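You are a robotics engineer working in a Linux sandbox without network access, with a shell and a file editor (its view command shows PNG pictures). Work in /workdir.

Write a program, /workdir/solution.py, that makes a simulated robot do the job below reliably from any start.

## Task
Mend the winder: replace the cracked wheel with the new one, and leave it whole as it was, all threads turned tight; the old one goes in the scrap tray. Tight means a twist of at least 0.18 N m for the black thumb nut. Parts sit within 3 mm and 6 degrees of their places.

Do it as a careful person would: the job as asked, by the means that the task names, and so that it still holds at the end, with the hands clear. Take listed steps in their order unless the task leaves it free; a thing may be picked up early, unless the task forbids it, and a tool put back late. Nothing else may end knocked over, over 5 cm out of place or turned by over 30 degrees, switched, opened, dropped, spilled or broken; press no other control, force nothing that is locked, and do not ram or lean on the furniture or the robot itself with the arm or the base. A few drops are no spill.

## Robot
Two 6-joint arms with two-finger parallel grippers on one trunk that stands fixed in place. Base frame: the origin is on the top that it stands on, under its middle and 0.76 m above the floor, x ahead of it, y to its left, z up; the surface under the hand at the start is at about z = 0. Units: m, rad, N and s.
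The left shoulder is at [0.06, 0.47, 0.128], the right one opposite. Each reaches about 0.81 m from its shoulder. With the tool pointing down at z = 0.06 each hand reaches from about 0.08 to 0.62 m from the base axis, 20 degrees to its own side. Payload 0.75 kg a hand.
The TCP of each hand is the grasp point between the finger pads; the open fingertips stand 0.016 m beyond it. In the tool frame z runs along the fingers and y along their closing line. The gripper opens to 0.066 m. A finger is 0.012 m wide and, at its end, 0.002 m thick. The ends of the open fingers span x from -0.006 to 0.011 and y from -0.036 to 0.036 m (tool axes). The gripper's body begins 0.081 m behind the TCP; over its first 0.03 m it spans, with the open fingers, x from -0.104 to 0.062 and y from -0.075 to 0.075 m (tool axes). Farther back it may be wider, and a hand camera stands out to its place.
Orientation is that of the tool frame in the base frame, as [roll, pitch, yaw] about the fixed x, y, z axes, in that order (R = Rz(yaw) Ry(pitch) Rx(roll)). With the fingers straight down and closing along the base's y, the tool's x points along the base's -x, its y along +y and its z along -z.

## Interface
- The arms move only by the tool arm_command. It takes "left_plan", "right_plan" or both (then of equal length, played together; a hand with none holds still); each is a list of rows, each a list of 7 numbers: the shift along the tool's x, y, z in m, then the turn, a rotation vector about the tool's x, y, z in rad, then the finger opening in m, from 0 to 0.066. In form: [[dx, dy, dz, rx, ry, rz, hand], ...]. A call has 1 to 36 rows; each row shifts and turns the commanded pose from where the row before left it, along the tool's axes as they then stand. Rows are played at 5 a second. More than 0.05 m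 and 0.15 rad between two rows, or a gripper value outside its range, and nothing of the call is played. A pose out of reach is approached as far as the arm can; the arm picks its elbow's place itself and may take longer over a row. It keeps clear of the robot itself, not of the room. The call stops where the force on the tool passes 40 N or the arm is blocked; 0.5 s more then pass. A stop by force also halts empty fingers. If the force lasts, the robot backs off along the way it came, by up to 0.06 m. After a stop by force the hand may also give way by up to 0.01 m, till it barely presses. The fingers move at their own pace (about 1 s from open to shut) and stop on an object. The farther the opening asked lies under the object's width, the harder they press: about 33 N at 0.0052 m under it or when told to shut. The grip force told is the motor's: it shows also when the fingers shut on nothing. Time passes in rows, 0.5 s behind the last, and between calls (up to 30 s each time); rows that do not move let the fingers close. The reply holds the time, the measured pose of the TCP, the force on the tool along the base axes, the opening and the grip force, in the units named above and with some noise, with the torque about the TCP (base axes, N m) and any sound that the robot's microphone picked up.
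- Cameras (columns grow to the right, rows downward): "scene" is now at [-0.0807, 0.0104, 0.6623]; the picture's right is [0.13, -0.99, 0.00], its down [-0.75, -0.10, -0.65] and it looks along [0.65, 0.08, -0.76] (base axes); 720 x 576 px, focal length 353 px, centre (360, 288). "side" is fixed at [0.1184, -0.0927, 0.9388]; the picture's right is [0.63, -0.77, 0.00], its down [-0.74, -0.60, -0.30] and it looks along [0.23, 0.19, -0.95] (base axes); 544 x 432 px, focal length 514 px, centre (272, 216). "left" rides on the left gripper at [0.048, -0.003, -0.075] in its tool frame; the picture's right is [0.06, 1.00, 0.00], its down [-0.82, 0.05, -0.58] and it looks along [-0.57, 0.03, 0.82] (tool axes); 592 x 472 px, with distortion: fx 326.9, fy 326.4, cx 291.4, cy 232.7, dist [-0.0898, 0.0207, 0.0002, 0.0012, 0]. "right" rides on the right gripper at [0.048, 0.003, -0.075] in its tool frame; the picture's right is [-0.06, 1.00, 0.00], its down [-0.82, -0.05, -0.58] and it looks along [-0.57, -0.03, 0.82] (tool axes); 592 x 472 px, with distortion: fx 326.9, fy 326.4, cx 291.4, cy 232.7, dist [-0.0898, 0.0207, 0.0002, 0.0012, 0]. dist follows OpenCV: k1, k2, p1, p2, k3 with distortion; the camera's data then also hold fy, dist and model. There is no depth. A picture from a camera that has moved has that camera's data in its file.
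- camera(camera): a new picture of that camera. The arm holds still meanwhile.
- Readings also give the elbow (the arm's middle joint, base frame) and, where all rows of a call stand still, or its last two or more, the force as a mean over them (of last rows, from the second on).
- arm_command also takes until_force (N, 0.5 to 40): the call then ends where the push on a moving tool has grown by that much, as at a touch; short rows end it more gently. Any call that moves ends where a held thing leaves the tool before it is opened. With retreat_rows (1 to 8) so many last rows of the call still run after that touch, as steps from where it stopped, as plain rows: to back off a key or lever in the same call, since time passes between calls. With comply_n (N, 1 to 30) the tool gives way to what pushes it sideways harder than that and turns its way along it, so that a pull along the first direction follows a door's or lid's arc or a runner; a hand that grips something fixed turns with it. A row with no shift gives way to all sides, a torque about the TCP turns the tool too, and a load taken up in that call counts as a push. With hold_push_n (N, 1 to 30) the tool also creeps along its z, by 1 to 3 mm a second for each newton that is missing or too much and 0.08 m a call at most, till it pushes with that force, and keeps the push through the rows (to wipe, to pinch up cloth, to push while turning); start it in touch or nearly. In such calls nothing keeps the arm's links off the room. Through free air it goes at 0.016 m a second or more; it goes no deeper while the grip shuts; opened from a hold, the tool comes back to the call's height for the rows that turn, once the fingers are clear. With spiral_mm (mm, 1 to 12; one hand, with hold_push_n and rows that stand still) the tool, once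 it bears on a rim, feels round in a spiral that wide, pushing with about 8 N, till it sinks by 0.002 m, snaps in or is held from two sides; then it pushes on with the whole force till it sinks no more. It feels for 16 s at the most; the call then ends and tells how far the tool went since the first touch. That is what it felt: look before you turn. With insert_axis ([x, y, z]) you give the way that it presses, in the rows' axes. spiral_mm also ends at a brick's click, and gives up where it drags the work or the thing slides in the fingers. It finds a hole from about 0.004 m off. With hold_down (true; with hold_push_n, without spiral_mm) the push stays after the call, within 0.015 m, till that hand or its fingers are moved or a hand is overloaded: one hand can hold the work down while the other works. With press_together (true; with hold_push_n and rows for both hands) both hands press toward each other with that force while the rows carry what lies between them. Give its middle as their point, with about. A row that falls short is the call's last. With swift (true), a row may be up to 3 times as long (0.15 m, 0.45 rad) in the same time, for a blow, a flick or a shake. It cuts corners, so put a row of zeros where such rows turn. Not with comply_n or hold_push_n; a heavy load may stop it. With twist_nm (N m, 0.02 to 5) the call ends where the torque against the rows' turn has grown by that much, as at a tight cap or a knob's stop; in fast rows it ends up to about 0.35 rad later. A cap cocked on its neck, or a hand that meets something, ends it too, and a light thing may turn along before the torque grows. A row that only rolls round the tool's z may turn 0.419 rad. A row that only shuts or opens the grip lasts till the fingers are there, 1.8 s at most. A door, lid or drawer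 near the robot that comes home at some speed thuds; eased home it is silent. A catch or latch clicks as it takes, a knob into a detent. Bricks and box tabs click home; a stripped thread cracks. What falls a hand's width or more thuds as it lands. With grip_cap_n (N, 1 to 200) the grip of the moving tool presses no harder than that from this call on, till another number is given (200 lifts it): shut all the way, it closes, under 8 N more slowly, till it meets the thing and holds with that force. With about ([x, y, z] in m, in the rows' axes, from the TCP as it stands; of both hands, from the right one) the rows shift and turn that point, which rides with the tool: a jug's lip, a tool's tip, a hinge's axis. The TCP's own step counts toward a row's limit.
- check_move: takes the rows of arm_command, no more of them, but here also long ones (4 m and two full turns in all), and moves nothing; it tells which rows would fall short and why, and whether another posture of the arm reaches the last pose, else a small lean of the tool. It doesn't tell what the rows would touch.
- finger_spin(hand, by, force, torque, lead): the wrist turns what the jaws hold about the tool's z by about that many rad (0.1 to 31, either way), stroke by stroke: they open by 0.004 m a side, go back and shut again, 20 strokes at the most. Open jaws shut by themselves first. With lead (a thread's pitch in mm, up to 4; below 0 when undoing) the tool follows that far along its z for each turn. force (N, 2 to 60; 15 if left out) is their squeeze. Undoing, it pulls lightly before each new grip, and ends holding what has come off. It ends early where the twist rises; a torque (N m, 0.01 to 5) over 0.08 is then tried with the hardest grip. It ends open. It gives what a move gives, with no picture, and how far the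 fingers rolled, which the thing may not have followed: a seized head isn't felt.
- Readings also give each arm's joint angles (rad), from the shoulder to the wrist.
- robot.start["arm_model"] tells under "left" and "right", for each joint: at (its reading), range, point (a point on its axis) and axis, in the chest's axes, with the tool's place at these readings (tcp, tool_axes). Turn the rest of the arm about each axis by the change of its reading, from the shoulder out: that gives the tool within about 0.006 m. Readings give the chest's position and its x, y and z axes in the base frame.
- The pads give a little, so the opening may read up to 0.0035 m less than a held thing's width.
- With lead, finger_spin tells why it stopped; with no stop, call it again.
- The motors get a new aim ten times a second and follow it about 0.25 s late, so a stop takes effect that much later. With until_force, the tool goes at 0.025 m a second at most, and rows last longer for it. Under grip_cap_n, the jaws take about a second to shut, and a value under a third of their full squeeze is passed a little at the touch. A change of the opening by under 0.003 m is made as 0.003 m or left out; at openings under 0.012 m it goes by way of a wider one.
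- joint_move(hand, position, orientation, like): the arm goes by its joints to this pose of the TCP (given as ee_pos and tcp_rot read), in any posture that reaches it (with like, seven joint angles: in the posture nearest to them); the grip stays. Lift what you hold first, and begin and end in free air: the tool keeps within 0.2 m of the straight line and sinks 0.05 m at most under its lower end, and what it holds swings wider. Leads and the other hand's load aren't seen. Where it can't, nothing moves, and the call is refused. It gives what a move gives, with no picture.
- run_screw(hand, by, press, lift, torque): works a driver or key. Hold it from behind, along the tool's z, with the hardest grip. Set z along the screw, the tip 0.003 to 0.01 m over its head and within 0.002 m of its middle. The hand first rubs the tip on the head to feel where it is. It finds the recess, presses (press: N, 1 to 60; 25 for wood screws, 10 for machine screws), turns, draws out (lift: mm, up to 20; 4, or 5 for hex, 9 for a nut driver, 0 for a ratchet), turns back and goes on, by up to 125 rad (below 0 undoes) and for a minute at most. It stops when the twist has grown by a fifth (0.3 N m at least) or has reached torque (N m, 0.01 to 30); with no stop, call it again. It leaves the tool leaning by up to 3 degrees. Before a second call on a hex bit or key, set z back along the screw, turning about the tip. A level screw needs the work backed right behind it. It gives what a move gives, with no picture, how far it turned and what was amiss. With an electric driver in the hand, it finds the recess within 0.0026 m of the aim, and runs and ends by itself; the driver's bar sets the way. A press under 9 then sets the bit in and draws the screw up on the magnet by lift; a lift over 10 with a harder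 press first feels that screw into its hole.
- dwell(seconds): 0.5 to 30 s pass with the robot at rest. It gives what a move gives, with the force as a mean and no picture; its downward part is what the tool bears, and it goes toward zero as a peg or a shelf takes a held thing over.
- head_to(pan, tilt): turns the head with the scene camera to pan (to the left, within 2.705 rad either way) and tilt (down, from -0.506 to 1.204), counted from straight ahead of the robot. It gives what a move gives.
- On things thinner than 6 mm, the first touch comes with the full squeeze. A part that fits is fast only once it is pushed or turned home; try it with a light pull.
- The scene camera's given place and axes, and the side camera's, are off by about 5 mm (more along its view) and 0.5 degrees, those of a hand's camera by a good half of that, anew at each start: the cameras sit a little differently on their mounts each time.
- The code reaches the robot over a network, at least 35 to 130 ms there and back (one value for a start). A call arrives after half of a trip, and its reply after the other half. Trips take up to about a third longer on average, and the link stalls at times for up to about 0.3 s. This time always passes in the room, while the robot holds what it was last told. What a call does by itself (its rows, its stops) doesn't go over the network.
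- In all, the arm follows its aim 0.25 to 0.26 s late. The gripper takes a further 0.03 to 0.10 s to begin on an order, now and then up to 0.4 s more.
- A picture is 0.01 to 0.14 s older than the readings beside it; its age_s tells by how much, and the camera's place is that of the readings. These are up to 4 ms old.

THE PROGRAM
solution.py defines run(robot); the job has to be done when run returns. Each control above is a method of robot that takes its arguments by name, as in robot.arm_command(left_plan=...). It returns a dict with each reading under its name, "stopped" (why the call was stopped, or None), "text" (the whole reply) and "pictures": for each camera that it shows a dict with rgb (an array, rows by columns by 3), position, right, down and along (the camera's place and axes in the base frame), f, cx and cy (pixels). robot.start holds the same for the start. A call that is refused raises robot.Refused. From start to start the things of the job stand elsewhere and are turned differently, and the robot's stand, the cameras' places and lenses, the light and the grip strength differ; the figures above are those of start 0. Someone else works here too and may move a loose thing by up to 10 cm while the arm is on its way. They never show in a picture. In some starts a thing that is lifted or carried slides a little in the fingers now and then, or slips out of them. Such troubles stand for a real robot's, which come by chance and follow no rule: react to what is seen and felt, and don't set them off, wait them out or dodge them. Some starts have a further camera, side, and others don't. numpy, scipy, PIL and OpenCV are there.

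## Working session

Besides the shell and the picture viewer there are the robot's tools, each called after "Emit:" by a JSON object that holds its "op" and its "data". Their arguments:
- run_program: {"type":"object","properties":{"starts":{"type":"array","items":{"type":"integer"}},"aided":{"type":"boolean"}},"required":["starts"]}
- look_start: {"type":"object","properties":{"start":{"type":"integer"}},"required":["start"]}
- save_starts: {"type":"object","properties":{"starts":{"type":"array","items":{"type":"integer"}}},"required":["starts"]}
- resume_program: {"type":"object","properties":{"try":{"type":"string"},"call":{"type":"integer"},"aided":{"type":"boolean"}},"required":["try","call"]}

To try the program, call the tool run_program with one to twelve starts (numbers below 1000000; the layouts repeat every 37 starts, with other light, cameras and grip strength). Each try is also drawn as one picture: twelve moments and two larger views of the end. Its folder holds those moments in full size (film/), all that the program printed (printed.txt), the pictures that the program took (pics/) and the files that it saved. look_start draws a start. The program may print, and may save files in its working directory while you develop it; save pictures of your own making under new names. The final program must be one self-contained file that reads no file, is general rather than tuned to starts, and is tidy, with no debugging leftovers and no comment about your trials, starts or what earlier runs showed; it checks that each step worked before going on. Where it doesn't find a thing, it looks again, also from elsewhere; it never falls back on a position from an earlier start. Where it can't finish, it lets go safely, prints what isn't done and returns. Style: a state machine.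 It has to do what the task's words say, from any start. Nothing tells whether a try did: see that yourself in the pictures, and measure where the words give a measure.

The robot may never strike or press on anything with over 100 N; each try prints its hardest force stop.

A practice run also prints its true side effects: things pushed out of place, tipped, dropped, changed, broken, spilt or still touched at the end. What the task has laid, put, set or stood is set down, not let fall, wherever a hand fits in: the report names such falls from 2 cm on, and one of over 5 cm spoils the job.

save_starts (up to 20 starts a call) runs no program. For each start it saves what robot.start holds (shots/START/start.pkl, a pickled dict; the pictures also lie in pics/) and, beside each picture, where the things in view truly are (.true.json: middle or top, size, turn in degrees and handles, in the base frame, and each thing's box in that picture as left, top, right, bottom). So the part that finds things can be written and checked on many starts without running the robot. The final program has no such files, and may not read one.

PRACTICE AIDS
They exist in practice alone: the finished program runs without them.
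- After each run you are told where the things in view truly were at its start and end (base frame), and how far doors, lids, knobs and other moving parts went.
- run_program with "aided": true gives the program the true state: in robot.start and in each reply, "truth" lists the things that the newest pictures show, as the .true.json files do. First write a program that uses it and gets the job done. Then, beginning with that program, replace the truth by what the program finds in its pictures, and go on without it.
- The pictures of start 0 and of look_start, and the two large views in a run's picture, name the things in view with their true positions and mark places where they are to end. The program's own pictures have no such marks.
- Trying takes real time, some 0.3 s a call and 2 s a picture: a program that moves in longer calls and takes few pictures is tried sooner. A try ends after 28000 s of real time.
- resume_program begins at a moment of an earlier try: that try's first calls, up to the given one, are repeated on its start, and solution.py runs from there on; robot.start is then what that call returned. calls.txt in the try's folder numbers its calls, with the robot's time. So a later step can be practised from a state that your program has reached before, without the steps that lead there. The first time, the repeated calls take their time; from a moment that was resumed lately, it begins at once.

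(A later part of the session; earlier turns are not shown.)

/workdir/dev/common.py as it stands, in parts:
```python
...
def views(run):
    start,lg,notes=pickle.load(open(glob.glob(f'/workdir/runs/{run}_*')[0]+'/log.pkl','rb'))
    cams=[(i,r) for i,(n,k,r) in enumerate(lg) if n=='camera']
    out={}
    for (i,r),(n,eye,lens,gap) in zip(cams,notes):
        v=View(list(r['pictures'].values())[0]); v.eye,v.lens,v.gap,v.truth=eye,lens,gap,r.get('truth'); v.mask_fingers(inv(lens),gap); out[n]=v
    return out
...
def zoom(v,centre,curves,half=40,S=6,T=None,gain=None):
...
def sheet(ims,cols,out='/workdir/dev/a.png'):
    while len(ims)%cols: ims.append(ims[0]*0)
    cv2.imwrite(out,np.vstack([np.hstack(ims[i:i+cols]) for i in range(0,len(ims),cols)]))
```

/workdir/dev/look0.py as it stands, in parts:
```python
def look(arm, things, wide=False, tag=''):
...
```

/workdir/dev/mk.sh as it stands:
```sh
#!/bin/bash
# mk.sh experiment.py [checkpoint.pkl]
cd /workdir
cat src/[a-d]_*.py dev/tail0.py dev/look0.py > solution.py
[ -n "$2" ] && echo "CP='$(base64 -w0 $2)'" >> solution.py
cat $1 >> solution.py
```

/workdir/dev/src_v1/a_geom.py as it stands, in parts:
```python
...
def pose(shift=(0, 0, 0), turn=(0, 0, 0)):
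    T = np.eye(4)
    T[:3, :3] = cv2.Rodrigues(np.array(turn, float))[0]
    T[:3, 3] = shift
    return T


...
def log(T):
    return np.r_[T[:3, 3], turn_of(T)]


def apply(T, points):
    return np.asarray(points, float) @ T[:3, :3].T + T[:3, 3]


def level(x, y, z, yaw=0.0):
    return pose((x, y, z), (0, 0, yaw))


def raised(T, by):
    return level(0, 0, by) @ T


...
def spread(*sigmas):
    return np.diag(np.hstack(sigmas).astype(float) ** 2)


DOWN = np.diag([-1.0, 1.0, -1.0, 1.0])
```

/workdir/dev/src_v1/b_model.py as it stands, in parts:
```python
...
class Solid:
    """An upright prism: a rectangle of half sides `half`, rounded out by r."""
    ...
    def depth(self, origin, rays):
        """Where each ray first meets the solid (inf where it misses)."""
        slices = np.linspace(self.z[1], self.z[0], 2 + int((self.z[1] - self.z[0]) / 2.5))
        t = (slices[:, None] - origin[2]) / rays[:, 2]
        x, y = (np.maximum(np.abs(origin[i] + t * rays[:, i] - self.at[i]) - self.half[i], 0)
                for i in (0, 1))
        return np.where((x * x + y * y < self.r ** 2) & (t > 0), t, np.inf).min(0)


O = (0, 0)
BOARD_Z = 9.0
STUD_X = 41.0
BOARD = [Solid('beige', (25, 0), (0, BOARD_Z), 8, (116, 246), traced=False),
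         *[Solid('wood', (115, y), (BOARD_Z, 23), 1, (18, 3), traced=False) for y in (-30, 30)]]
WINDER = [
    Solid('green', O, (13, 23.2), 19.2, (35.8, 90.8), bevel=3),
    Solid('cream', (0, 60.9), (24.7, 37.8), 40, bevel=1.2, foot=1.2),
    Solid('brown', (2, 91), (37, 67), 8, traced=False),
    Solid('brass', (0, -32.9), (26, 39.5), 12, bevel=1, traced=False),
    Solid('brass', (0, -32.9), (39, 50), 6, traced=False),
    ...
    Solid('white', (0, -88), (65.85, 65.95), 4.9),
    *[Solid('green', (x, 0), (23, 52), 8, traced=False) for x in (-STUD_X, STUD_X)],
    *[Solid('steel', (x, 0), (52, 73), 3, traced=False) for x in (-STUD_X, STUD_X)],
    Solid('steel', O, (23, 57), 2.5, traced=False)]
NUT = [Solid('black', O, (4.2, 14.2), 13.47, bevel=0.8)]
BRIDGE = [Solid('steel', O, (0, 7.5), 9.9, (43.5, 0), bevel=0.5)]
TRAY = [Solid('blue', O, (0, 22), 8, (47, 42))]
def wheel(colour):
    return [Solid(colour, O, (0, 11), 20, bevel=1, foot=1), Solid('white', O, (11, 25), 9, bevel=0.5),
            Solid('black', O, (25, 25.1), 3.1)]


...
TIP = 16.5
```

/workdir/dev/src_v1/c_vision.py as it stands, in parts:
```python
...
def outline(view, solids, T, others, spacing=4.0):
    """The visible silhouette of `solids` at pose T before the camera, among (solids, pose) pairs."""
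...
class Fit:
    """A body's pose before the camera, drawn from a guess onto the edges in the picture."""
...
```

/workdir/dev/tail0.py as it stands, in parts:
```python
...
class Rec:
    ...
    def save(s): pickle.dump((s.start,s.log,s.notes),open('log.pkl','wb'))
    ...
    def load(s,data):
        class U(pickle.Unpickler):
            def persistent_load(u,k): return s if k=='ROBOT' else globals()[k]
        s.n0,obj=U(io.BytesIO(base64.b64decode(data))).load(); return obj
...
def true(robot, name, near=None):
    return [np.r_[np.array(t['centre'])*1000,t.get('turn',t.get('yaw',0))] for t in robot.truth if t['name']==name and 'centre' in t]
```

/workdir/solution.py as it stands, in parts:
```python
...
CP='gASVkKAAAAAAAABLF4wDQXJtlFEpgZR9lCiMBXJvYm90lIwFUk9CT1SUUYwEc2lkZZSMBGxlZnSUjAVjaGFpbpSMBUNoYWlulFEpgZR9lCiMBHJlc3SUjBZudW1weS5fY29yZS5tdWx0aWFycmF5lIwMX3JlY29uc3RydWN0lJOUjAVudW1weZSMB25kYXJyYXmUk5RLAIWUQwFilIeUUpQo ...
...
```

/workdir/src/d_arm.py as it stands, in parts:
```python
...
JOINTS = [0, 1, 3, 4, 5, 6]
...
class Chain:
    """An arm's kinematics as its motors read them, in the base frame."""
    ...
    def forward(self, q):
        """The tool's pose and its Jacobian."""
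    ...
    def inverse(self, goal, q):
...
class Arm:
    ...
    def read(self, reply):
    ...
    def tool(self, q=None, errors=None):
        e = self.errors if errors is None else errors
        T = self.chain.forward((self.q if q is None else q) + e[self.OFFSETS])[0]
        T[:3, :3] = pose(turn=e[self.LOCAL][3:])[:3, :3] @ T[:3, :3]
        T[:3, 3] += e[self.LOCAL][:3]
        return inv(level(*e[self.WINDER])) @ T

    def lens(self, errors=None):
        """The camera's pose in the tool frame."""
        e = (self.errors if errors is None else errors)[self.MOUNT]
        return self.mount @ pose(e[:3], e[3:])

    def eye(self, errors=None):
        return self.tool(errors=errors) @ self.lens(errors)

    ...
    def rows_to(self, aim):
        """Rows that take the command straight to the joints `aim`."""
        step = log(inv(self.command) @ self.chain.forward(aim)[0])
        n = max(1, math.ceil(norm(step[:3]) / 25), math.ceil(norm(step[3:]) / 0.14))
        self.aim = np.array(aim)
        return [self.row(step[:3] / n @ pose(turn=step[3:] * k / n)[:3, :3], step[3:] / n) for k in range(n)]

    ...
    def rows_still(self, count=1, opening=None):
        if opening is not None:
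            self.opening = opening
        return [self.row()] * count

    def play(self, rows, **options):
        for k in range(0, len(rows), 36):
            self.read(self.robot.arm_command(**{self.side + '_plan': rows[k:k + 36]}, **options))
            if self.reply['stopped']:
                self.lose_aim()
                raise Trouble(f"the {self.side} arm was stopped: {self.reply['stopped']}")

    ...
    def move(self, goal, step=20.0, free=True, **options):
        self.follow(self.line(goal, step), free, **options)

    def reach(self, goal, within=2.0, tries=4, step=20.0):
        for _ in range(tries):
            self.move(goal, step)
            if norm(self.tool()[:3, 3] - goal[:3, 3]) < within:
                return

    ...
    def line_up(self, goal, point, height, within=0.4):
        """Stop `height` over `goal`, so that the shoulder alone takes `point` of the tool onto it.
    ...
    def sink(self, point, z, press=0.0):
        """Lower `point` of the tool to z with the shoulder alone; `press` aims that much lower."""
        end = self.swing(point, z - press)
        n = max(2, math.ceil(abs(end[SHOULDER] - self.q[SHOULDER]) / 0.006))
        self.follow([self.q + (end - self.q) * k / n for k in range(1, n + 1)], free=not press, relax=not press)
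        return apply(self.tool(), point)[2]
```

```bash
cd /workdir; python3 - <<'E'
import re
s=open('src/b_model.py').read()
s=s.replace("""        return np.where((x * x + y * y < self.r ** 2) & (t > 0), t, np.inf).min(0)
""","""        return np.where((x * x + y * y < self.r ** 2) & (t > 0), t, np.inf).min(0)

    def distance(self, points):
        \"\"\"How far each point lies beside the solid (inf for points above it).\"\"\"
        beside = norm(np.maximum(np.abs(points[..., :2] - self.at) - self.half, 0), axis=-1) - self.r
        return np.where(points[..., 2] < self.z[1], beside, np.inf)
""")
s=s.replace("""    *[Solid('green', (x, 0), (23, 52), 8, traced=False) for x in (-STUD_X, STUD_X)],
    *[Solid('steel', (x, 0), (52, 73), 3, traced=False) for x in (-STUD_X, STUD_X)],
    Solid('steel', O, (23, 57), 2.5, traced=False)]""","""    *[Solid('green', (x, 0), (23, 52), 7, traced=False) for x in (-STUD_X, STUD_X)],
    *[Solid('steel', (x, 0), (52, STUD_TOP), 3, traced=False) for x in (-STUD_X, STUD_X)],
    Solid('brass', O, (23, 26), 7, traced=False),
    Solid('steel', O, (26, AXLE_TOP), 3, traced=False)]""")
s=s.replace("STUD_X = 41.0\n","STUD_X, STUD_TOP, AXLE_TOP = 41.0, 73.8, 59.0\n")
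s=s.replace("BRIDGE = [Solid('steel', O, (0, 7.5), 9.9, (43.5, 0), bevel=0.5)]","BRIDGE = [Solid('steel', O, (0, 7.8), 9.9, (43.3, 0), bevel=0.5),\n          *[Solid('black', (x, 0), (7.8, 7.9), 4) for x in (-STUD_X, 0, STUD_X)]]")
s=s.replace("Solid(colour, O, (0, 11), 20, bevel=1, foot=1)","Solid(colour, O, (0, 11), 20, bevel=2, foot=2)")
open('src/b_model.py','w').write(s)
E
cat > dev/t3.py <<'E'
exec(open('/workdir/dev/common.py').read())
V=views('010'); V.update(views('011'))
print(sorted(V))
ims=[]
def held(n,solids,grip):
    v=V[n]; tool=inv(v.lens); guess=tool@pose((0,0,TIP+grip))@DOWN
    W=inv(v.eye)
    for sig in ([2.5,.3,1.5,.01,.06,.01],[2.5,.3,.5,.005,.01,.005]):
        f=Fit(v,lambda T: outline(v,solids,T,[(WINDER+BOARD+[FLOOR],W)],2.5),guess,spread(sig),(10,5,2.5,2.5))
        d=log(inv(guess)@f.pose); sd=np.sqrt(np.diag(f.doubt))
        print(n,'share %.2f'%f.share,f.count,d[:3],np.degrees(d[3:]),'sd',sd[:3],np.degrees(sd[3:]), (v.eye@f.pose)[:3,3])
    ims.append(zoom(v,(0,0,8),[f.edges.points],half=80 if solids is not BRIDGE else 200,S=3 if solids is not BRIDGE else 1,T=f.pose))
    ims[-1]=cv2.resize(ims[-1],(480,480))
FLOOR=Solid('beige',O,(-1,0),2000,traced=False)
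for n in sorted(V):
    if 24<V[n].gap<27: held(n,NUT,4.5)
    if 18.5<V[n].gap<20: held(n,BRIDGE,0)
    if 16<V[n].gap<17.5: held(n,wheel('brown'),14)
sheet(ims,4)
E
python3 dev/t3.py
```

```text
[3, 5, 7, 11, 21, 23, 39, 41, 46, 48, 50, 56, 59, 61, 77, 80, 85, 87, 89, 92, 94, 96, 98, 103, 121, 123, 125, 127, 132, 134, 136, 139, 141, 143, 145, 148, 151, 178, 180, 182, 184, 189, 191, 193, 196, 198, 200, 202, 205, 207, 209, 212, 214, 216, 218, 220, 222, 224]
39 share 0.99 74 [0.45 0.05 0.51] [-0.02  0.43  0.  ] sd [0.47 0.12 0.44] [0.56 2.26 0.57] [41.89 -0.68 87.81]
39 share 0.99 75 [0.62 0.06 0.31] [-0.   -0.02  0.  ] sd [0.19 0.11 0.28] [0.28 0.56 0.29] [41.85 -0.52 87.61]
41 share 0.99 75 [0.29 0.06 0.68] [-0.02  1.13  0.01] sd [0.48 0.12 0.46] [0.56 2.17 0.57] [41.99 -1.51 91.22]
41 share 0.97 74 [0.61 0.05 0.33] [-0. -0.  0.] sd [0.19 0.11 0.28] [0.28 0.56 0.29] [42.31 -1.52 90.87]
77 share 0.89 68 [ 0.12 -0.07 -6.34] [ 0.02  5.57 -0.  ] sd [0.62 0.15 0.64] [0.56 2.26 0.57] [-41.73  -1.73  86.72]
77 share 0.58 45 [-0.94 -0.03  0.02] [ 0.   -0.05  0.  ] sd [0.21 0.15 0.42] [0.28 0.57 0.29] [-41.63  -2.77  93.09]
80 share 0.99 74 [ 0.26  0.02 -6.52] [-0.03  5.35  0.  ] sd [0.59 0.14 0.6 ] [0.56 2.17 0.57] [-41.94  -1.76  86.26]
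80 share 0.52 40 [-0.92  0.01 -0.05] [ 0.   -0.04  0.  ] sd [0.21 0.17 0.47] [0.28 0.57 0.29] [-40.76  -1.72  92.73]
125 share 0.65 190 [-0.14  0.01  0.55] [-0.06  0.31 -0.25] sd [0.11 0.07 0.19] [0.55 0.33 0.06] [-0.52  0.25 52.62]
125 share 0.63 186 [-0.1   0.02  0.46] [-0.01  0.19 -0.24] sd [0.11 0.05 0.18] [0.28 0.28 0.06] [-0.56  0.24 52.53]
127 share 0.71 237 [-0.87  0.02  0.73] [-0.05  0.03 -0.23] sd [0.13 0.07 0.19] [0.55 0.25 0.06] [-0.39  1.29 87.82]
127 share 0.70 233 [-0.8   0.03  0.58] [-0.01  0.03 -0.22] sd [0.13 0.05 0.18] [0.28 0.23 0.06] [-0.47  1.28 87.67]
182 share 0.79 68 [-1.77  0.04  0.84] [ 0.01  0.51 -0.  ] sd [0.2  0.13 0.46] [0.47 0.96 0.57] [-0.15  0.17 26.76]
182 share 0.75 65 [-1.53  0.1   0.46] [-0.    0.21  0.  ] sd [0.18 0.11 0.32] [0.27 0.48 0.29] [-0.2   0.41 26.38]
184 share 0.81 123 [-1.64 -0.02  0.72] [-0.14 -0.71  0.01] sd [0.12 0.09 0.29] [0.37 0.42 0.57] [ 0.74 -0.13 86.06]
184 share 0.81 120 [-1.62  0.    0.45] [-0.04 -0.29  0.  ] sd [0.11 0.08 0.28] [0.25 0.38 0.29] [ 0.72 -0.11 85.79]
```

View /workdir/dev/a.png

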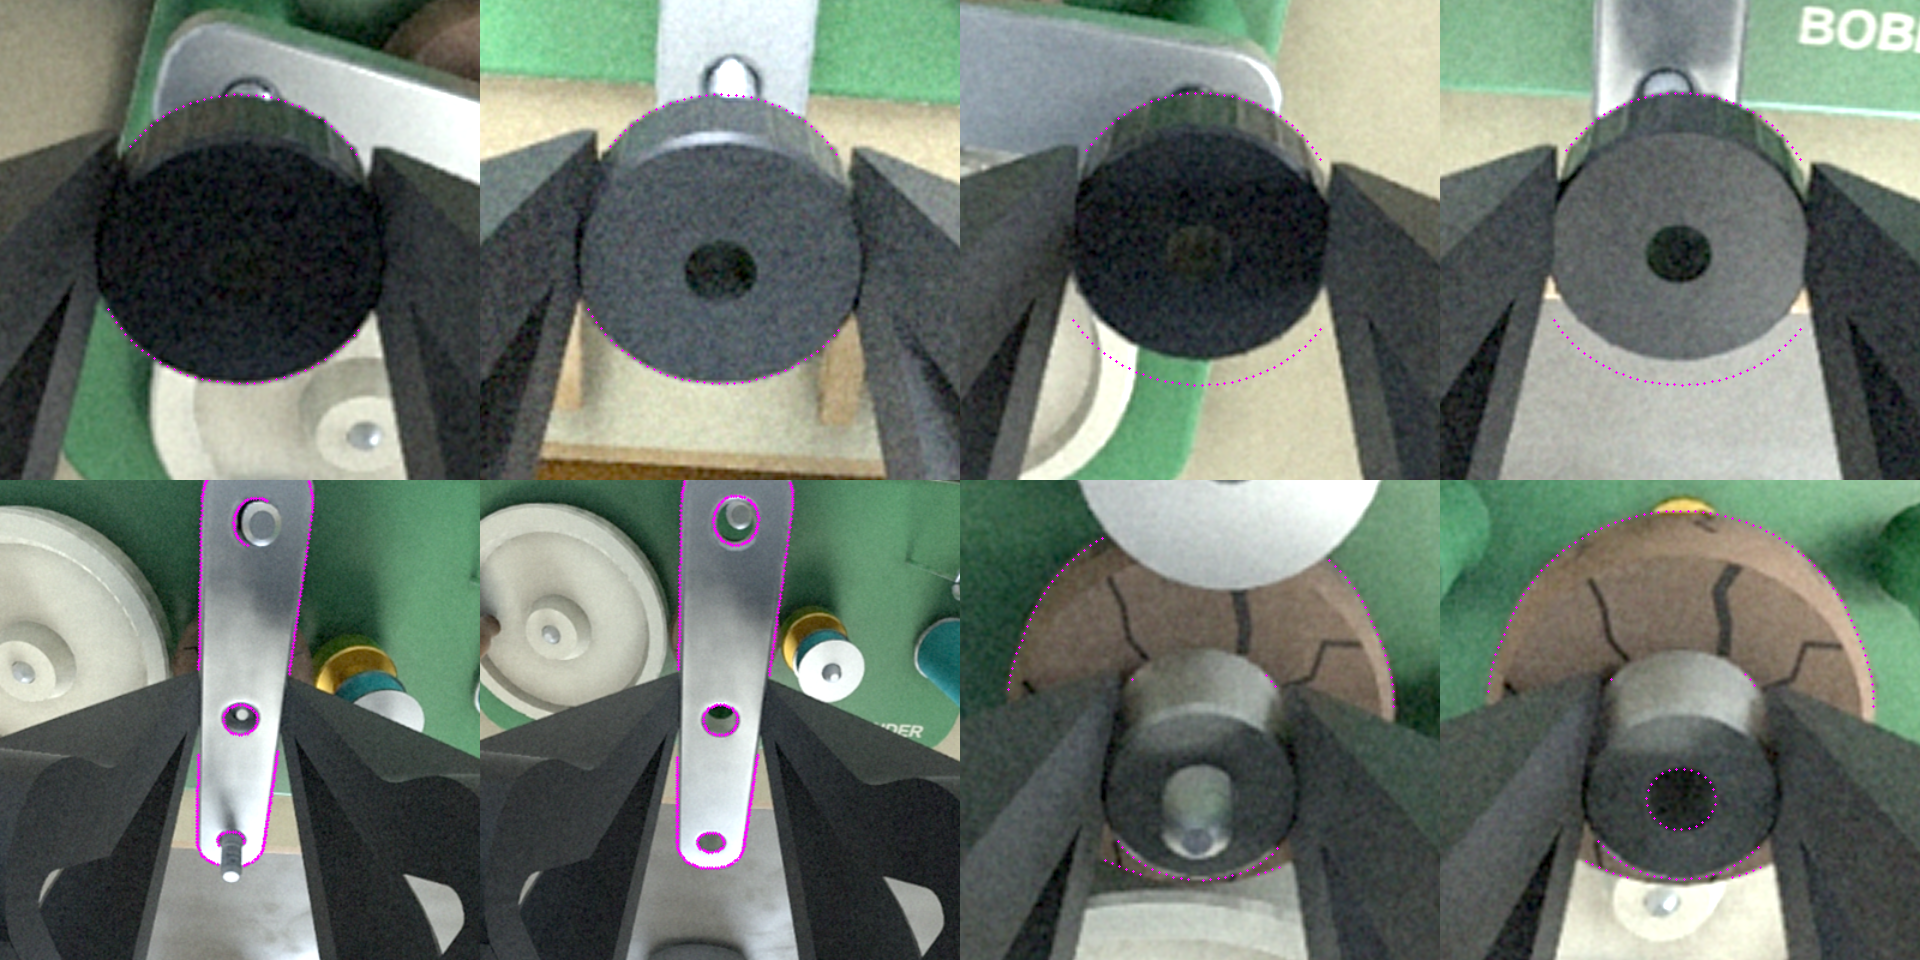

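```bash
cd /workdir; cat > dev/e11.py <<'E'
FLOOR=Solid('beige',O,(-1,0),2000,traced=False)
def inhand(L,v,solids,grip,things):
    tool=inv(L.lens()); guess=tool@pose((0,0,TIP+grip))@DOWN; W=inv(L.eye())
    f=Fit(v,lambda T: outline(v,solids,T,[(WINDER+BOARD+[FLOOR],W)],2.5),guess,spread([2.5,.3,1.5,.005,.01,.005]),(10,5,2.5,2.5))
    h=L.lens()@f.pose; print('held',round(f.share,2),h[:3,3]); return h
def wrist(L,point):
    T=L.tool(); J=np.stack([apply(L.tool(L.q+np.eye(6)[j]*1e-3),point)-apply(T,point) for j in (3,4)],1)/1e-3
    return inv(J[:2])
def wiggle(L,point,r0,r1,n=32,per=8):
    W=wrist(L,point); base=L.aim.copy(); rows=[]
    for k in range(n):
        r=r0+(r1-r0)*k/n; q=base.copy(); q[3:5]+=W@[r*math.cos(2*math.pi*k/per),r*math.sin(2*math.pi*k/per)]
        rows+=L.rows_to(q)
    L.play(rows+L.rows_to(base)+L.rows_still(1))
def run(robot):
    R=Rec(robot)
    try:
        L,B,things=R.load(CP)
        for a in (L,B): a.command=a.chain.forward(a.aim)[0]
        v=look(L,things); held=inhand(L,v,NUT,4.5,things); p=held[:3,3]
        at=lambda: apply(L.tool(),p)-(41,0,STUD_TOP)
        for off in [(0,0),(1.5,0),(0,-1.5),(-2.5,0),(0,2.5),(.8,.8),(-.8,0),(4,0)]:
            goal=level(41+off[0],off[1],STUD_TOP,0)@inv(held)
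            L.reach(raised(goal,8)); look(L,things)
            n=R.n(); ok=L.line_up(goal,p,5,within=0.7); print('== off',off,'line_up',ok,R.n()-n,at())
            L.sink(p,STUD_TOP,press=5); print('sunk',at())
            v=look(L,things); print('seen',at()); 
            if off==(4,0):
                W=wrist(L,p); base=L.aim.copy()
                for d in [(0,2),(0,4),(0,6),(0,8),(0,0),(0,-4),(0,-8),(0,0),(-2,0),(-4,0),(-6,0),(-8,0),(-10,0)]:
                    q=base.copy(); q[3:5]+=W@d; L.play(L.rows_to(q)+L.rows_still(1)); print(d,at())
            else:
              for r0,r1 in ((3,3),(5,5),(7,5),(9,6)):
                if at()[2]<-2.5: break
                wiggle(L,p,r0,r1,16); print('wiggle',r0,at())
            L.move(raised(L.tool(),STUD_TOP+8-apply(L.tool(),p)[2]),step=3,free=False); print('up',at())
            v=look(L,things); held=inhand(L,v,NUT,4.5,things); p=held[:3,3]
        print(true(R,'bobbin winder'))
    finally: R.save()
E
dev/mk.sh dev/e11.py runs/010_start0/cp_041_up.pkl
```

```text
(no output)
```

Emit:
{"op": "resume_program", "data": {"try": "010_start0", "call": 41, "aided": true}}

```text
start 0: the program ran to its end; ended at 353 s after 146 calls; force stops 0; side effects: bw nut1 is still touched; picture: runs/013_start0/film.png
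truly, at the start (base frame, m): crank wheel middle [0.315, 0.061, 0.047], turned -90.0 degrees; winder spindle middle [0.315, -0.033, 0.046], turned -90.0 degrees; teal bobbin middle [0.315, -0.033, 0.056], turned -90.0 degrees; teal cotton reel middle [0.315, -0.088, 0.046], turned -90.0 degrees; new wheel middle [0.295, -0.185, 0.022], turned -90.0 degrees; steel bridge middle [0.315, 0.0, 0.056], turned -90.0 degrees; black thumb nut middle [0.274, 0.0, 0.067], turned -90.0 degrees; black thumb nut middle [0.356, 0.0, 0.067], turned -90.0 degrees; cracked wheel middle [0.315, 0.0, 0.039], turned -90.0 degrees; scrap tray top [0.32, 0.195, 0.013], turned -90.0 degrees; scrap tray middle [0.32, 0.195, 0.02], turned -90.0 degrees; bobbin winder middle [0.315, 0.0, 0.042], turned -90.0 degrees; beige work board middle [0.34, 0.0, 0.012], turned -90.0 degrees; leaflet middle [0.63, -0.071, 0.133], turned -103.0 degrees; wrist strap middle [0.276, -0.43, 0.002]; charging cable plug middle [0.325, -0.448, 0.003], turned -54.0 degrees
truly, at the end (base frame, m): crank wheel middle [0.315, 0.061, 0.047], turned -90.0 degrees; winder spindle middle [0.315, -0.033, 0.046], turned -90.0 degrees; teal bobbin middle [0.315, -0.033, 0.056], turned -90.0 degrees; teal cotton reel middle [0.315, -0.088, 0.046], turned -90.0 degrees; new wheel middle [0.295, -0.185, 0.022], turned -90.0 degrees; steel bridge middle [0.315, 0.0, 0.056], turned -90.0 degrees; black thumb nut middle [0.274, 0.0, 0.067], turned -90.0 degrees; black thumb nut middle [0.355, 0.0, 0.086], turned -109.0 degrees; cracked wheel middle [0.315, 0.0, 0.039], turned -90.0 degrees; scrap tray top [0.32, 0.195, 0.013], turned -90.0 degrees; bobbin winder middle [0.315, 0.0, 0.042], turned -90.0 degrees; beige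 work board middle [0.34, 0.0, 0.012], turned -90.0 degrees; scrap tray middle [0.32, 0.195, 0.02], turned -90.0 degrees; wrist strap middle [0.276, -0.43, 0.002]; charging cable plug middle [0.325, -0.448, 0.003], turned -54.0 degrees; leaflet middle [0.63, -0.071, 0.133], turned -103.0 degrees
een [-2.57 -0.15 -1.05]
wiggle 3 [-2.37 -1.13 -0.98]
wiggle 5 [-0.87 -2.97 -1.09]
wiggle 7 [-1.42 -2.74 -1.21]
wiggle 9 [ 0.52  0.02 -7.44]
up [-0.84  1.13  1.09]
 pic 116 share 0.93 282 jump [-0.05  0.18 -0.06] tool [39.86  1.06 95.37] tilt [0.47 0.37]
held 0.99 [-0.45  0.07 20.36]
 pic 121 share 0.93 300 jump [ 0.43  0.16 -0.01] tool [ 39.47   3.46 101.34] tilt [0.23 0.13]
== off (0, 2.5) line_up True 2 [0.49 1.66 5.03]
sunk [-0.1   2.52 -1.18]
 pic 125 share 0.93 271 jump [-0.07 -0.11 -0.11] tool [40.54  2.25 93.09] tilt [0.2  0.05]
seen [-0.03  2.39 -1.07]
wiggle 3 [ 0.77  0.51 -1.99]
wiggle 5 [ 0.35  0.19 -7.42]
up [ 0.13  1.22 11.3 ]
 pic 129 share 0.94 312 jump [ 0.01  0.07 -0.03] tool [ 40.66   1.33 105.48] tilt [-0.28 -0.02]
held 0.91 [-0.44  0.09 20.36]
 pic 134 share 0.93 293 jump [0.08 0.12 0.06] tool [41.19  1.63 99.69] tilt [ 0.13 -0.  ]
== off (0.8, 0.8) line_up True 7 [ 1.5  -0.3   6.48]
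sunk [ 0.91 -0.06 -5.17]
 pic 143 share 0.94 262 jump [ 0.21  0.05 -0.08] tool [41.35 -0.05 89.07] tilt [-0.13  0.27]
seen [ 0.69 -0.01 -5.09]
up [ 1.13 -0.85  9.42]
 pic 145 share 0.93 308 jump [-0.14 -0.08  0.11] tool [ 41.92  -0.92 103.48] tilt [-0.32  0.22]
held 0.96 [-0.47  0.1  20.4 ]
 pic 148 share 0.94 318 jump [ 0.1  -0.24 -0.09] tool [ 39.15   0.42 101.8 ] tilt [-0.04 -0.04]
== off (-0.8, 0) line_up True 6 [-0.51 -0.68  6.37]
sunk [-1.05  0.04 -0.87]
 pic 156 share 0.93 285 jump [ 0.27 -0.03  0.24] tool [39.11  0.12 93.09] tilt [-0.59 -0.26]
seen [-1.33  0.01 -1.11]
wiggle 3 [ 0.35 -0.24 -9.13]
up [ 0.7  -0.3   9.22]
 pic 159 share 0.93 302 jump [-0.36  0.   -0.16] tool [ 41.53  -0.31 103.59] tilt [-0.27 -0.13]
held 0.93 [-0.49  0.14 20.49]
 pic 162 share 0.92 286 jump [-0.08  0.01 -0.14] tool [ 43.48  -0.12 102.21] tilt [-0.05  0.03]
== off (4, 0) line_up True 8 [ 4.62 -0.74  3.42]
sunk [ 4.1  -0.92 -0.63]
 pic 172 share 0.92 254 jump [0.01 0.02 0.35] tool [44.55 -1.16 93.31] tilt [ 0.36 -0.05]
seen [ 4.06 -0.9  -0.98]
(0, 2) [ 4.04 -0.81 -0.89]
(0, 4) [ 3.92 -0.55 -1.17]
(0, 6) [ 3.36  1.46 -1.02]
(0, 8) [ 3.31  2.17 -1.15]
(0, 0) [ 3.77 -0.41 -1.04]
(0, -4) [ 4.89 -4.16 -1.27]
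(0, -8) [ 5.58 -5.54 -0.92]
(0, 0) [ 5.01 -4.16 -1.34]
(-2, 0) [ 4.07 -3.03 -0.95]
(-4, 0) [ 3.47 -2.51 -1.03]
(-6, 0) [ 3.17 -2.2  -1.1 ]
(-8, 0) [-0.1   0.15 -5.01]
(-10, 0) [-0.21  0.33 -5.33]
up [-0.2   0.06  3.68]
 pic 187 share 0.91 290 jump [-0.07 -0.06 -0.17] tool [41.07 -0.58 98.13] tilt [1.24 1.93]
held 0.93 [-0.52  0.13 20.48]
[array([315.,   0.,  42., -90.])]
```

```bash
cd /workdir; ls runs; grep -v "^ pic" runs/013_start0/printed.txt | cut -c1-120 | head -60
```

```text
003_start0
004_start6
005_start3
006_start0
007_start0
008_start0
009_start0
010_start0
011_start0
012_start0
013_start0
held 0.97 [-0.51  0.06 20.51]
== off (0, 0) line_up True 25 [0.1  0.25 5.07]
sunk [-0.6   1.15 -1.05]
seen [-0.99  1.31 -1.12]
wiggle 3 [ 1.    0.47 -5.63]
up [0.2  1.52 6.22]
held 0.95 [-0.49  0.06 20.38]
== off (1.5, 0) line_up True 3 [ 2.   -0.6   6.02]
sunk [ 1.1   0.05 -6.71]
seen [ 0.9   0.23 -6.67]
up [0.38 0.26 5.3 ]
held 0.93 [-0.47  0.09 20.34]
== off (0, -1.5) line_up True 2 [ 0.   -2.24  6.39]
sunk [-0.3  -1.81 -0.99]
seen [-0.35 -1.86 -0.99]
wiggle 3 [-0.36 -2.45 -0.89]
wiggle 5 [ 0.84 -0.3  -9.06]
up [-0.78  1.98  0.82]
held 0.97 [-0.48  0.08 20.43]
== off (-2.5, 0) line_up True 5 [-2.47 -0.62  3.27]
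sunk [-2.48 -0.2  -0.94]
seen [-2.57 -0.15 -1.05]
wiggle 3 [-2.37 -1.13 -0.98]
wiggle 5 [-0.87 -2.97 -1.09]
wiggle 7 [-1.42 -2.74 -1.21]
wiggle 9 [ 0.52  0.02 -7.44]
up [-0.84  1.13  1.09]
held 0.99 [-0.45  0.07 20.36]
== off (0, 2.5) line_up True 2 [0.49 1.66 5.03]
sunk [-0.1   2.52 -1.18]
seen [-0.03  2.39 -1.07]
wiggle 3 [ 0.77  0.51 -1.99]
wiggle 5 [ 0.35  0.19 -7.42]
up [ 0.13  1.22 11.3 ]
held 0.91 [-0.44  0.09 20.36]
== off (0.8, 0.8) line_up True 7 [ 1.5  -0.3   6.48]
sunk [ 0.91 -0.06 -5.17]
seen [ 0.69 -0.01 -5.09]
up [ 1.13 -0.85  9.42]
held 0.96 [-0.47  0.1  20.4 ]
== off (-0.8, 0) line_up True 6 [-0.51 -0.68  6.37]
sunk [-1.05  0.04 -0.87]
seen [-1.33  0.01 -1.11]
wiggle 3 [ 0.35 -0.24 -9.13]
up [ 0.7  -0.3   9.22]
held 0.93 [-0.49  0.14 20.49]
== off (4, 0) line_up True 8 [ 4.62 -0.74  3.42]
sunk [ 4.1  -0.92 -0.63]
seen [ 4.06 -0.9  -0.98]
(0, 2) [ 4.04 -0.81 -0.89]
(0, 4) [ 3.92 -0.55 -1.17]
(0, 6) [ 3.36  1.46 -1.02]
(0, 8) [ 3.31  2.17 -1.15]
(0, 0) [ 3.77 -0.41 -1.04]
(0, -4) [ 4.89 -4.16 -1.27]
(0, -8) [ 5.58 -5.54 -0.92]
(0, 0) [ 5.01 -4.16 -1.34]
(-2, 0) [ 4.07 -3.03 -0.95]
(-4, 0) [ 3.47 -2.51 -1.03]
(-6, 0) [ 3.17 -2.2  -1.1 ]
```

```bash
cd /workdir; df -h . | tail -1; nproc; cat > dev/t4.py <<'E'
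exec(open('/workdir/dev/common.py').read())
start=pickle.load(open('/workdir/shots/0/start.pkl','rb'))
c=Chain(start,'left'); print(c.limits.T, c.roll_sense, Chain(start,'right').roll_sense, c.points[0], c.points[1])
for z in (30,80,116,135,170,220):
    q=c.rest.copy(); out=[]
    for d in range(400,620,5):
        try: q=c.inverse(level(60+d*.6,470-d*.8,z)@DOWN,q)
        except Trouble: break
        if (q<c.limits[:,0]).any() or (q>c.limits[:,1]).any(): break
        last=d,q.copy()
        if d in (500,540,555,565): out.append((d,round(q[2],2),round(q[3],2)))
    print(z,out,last)
s,lg,_=pickle.load(open('/workdir/runs/013_start0/log.pkl','rb'))
for i,(n,k,r) in enumerate(lg[:32]):
    print(i+42,n,len(k.get('left_plan',[])),np.round(np.array(r['left_joint angles'])[JOINTS]*1000).astype(int))
E
python3 dev/t4.py
```

```text
/dev/vda        252G  1.9G   80G   3% /
2
[[-3.05 -1.82  0.03 -3.05 -1.83 -3.05]
 [ 3.05  1.22  3.11  3.05  2.2   3.05]] -1.0 1.0 [ 60.1 470.   80. ] [ 60.1 470.  128. ]
30 [(500, np.float64(1.34), np.float64(0.0)), (540, np.float64(1.07), np.float64(0.0)), (555, np.float64(0.94), np.float64(0.0)), (565, np.float64(0.85), np.float64(0.0))] (595, array([0.93, 1.12, 0.37, 0.  , 1.65, 0.93]))
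80 [(500, np.float64(1.26), np.float64(0.0)), (540, np.float64(0.97), np.float64(0.0)), (555, np.float64(0.83), np.float64(0.0)), (565, np.float64(0.72), np.float64(0.0))] (585, array([0.93, 1.05, 0.34, 0.  , 1.75, 0.93]))
116 [(500, np.float64(1.18), np.float64(0.0)), (540, np.float64(0.87), np.float64(0.0)), (555, np.float64(0.71), np.float64(0.0)), (565, np.float64(0.57), np.float64(0.0))] (575, array([0.93, 1.  , 0.31, 0.  , 1.83, 0.93]))
135 [(500, np.float64(1.13), np.float64(0.0)), (540, np.float64(0.8), np.float64(0.0)), (555, np.float64(0.62), np.float64(0.0)), (565, np.float64(0.43), np.float64(0.0))] (565, array([0.93, 0.91, 0.43, 0.  , 1.8 , 0.93]))
170 [(500, np.float64(1.02), np.float64(0.0)), (540, np.float64(0.63), np.float64(0.0)), (555, np.float64(0.28), np.float64(0.0))] (555, array([0.93, 0.92, 0.28, 0.  , 1.94, 0.93]))
220 [(500, np.float64(0.8), np.float64(0.0))] (530, array([0.93, 0.82, 0.31, 0.  , 2.02, 0.93]))Traceback (most recent call last):
  File "/workdir/dev/t4.py", line 15, in <module>
    print(i+42,n,len(k.get('left_plan',[])),np.round(np.array(r['left_joint angles'])[JOINTS]*1000).astype(int))
                                                              ~^^^^^^^^^^^^^^^^^^^^^
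KeyError: 'left_joint angles'
```

```bash
cd /workdir; cat > dev/t4.py <<'E'
exec(open('/workdir/dev/common.py').read())
s,lg,_=pickle.load(open('/workdir/runs/013_start0/log.pkl','rb'))
c=Chain(pickle.load(open('/workdir/shots/0/start.pkl','rb')),'left')
for i,(n,k,r) in enumerate(lg[:32]):
    if n=='camera': print(i+42,'cam',list(r)); continue
    q=np.array(r['left_joint angles'])[JOINTS]
    print(i+42,len(k.get('left_plan',[])),np.round(q*1000).astype(int),c.forward(q)[0][:3,3])
E
python3 dev/t4.py
```

```text
42 cam ['stopped', 'text', 'taken', 'truth', 'pictures']
43 4 [1004  810  735  -17 1623 1007] [359.99   5.29  99.77]
44 4 [1011  806  744  -17 1618 1014] [356.4    3.73  99.31]
45 4 [1004  799  766  -14 1607 1007] [358.14   7.1   96.62]
46 4 [1004  801  740  -16 1627 1009] [359.01   6.46 103.29]
47 cam ['stopped', 'text', 'taken', 'truth', 'pictures']
48 4 [1005  798  773  -19 1588 1007] [359.82   5.28  95.03]
49 8 [1005  792  766  -21 1590 1007] [360.79   4.51 100.45]
50 7 [1005  792  763  -21 1604 1007] [359.6    6.37 101.37]
51 7 [1005  791  757  -19 1604 1007] [359.9    5.15 103.7 ]
52 8 [1005  799  749  -17 1609 1007] [359.74   4.65 101.66]
53 7 [1005  799  747  -16 1611 1007] [359.57   4.56 102.26]
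54 8 [1005  810  731  -14 1625 1007] [359.22   4.36 100.95]
55 7 [1005  805  768  -14 1590 1007] [359.17   4.44  92.63]
56 8 [1005  782  764  -12 1597 1007] [358.86   4.19 106.56]
57 7 [1005  803  754  -12 1609 1007] [358.32   5.03  97.95]
58 7 [1005  803  749  -17 1616 1007] [358.94   5.92  99.48]
59 7 [1005  803  750  -17 1618 1007] [358.62   6.43  99.19]
60 7 [1005  801  750  -17 1614 1007] [359.08   5.7  100.28]
61 7 [1005  801  750  -17 1609 1007] [359.61   4.86 100.26]
62 7 [1005  801  742  -17 1616 1007] [359.69   4.74 102.65]
63 8 [1005  792  782  -17 1583 1007] [359.16   5.58  95.65]
64 8 [1005  778  789  -19 1585 1007] [358.76   6.96 101.3 ]
65 7 [1005  778  789  -19 1585 1007] [358.76   6.96 101.3 ]
66 8 [1005  784  792  -21 1587 1007] [358.46   8.16  97.13]
67 7 [1005  784  792  -17 1583 1007] [358.22   7.06  97.09]
68 7 [1005  784  785  -19 1585 1007] [359.09   6.43  99.19]
69 7 [1005  784  777  -21 1593 1007] [359.42   6.65 101.6 ]
70 7 [1005  784  771  -17 1595 1007] [359.16   5.57 103.37]
71 8 [1005  794  768  -17 1600 1007] [358.8    6.14  98.76]
72 7 [1005  792  770  -17 1599 1007] [358.72   6.26  99.27]
73 6 [1005  799  778  -17 1593 1007] [358.39   6.78  93.02]
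```

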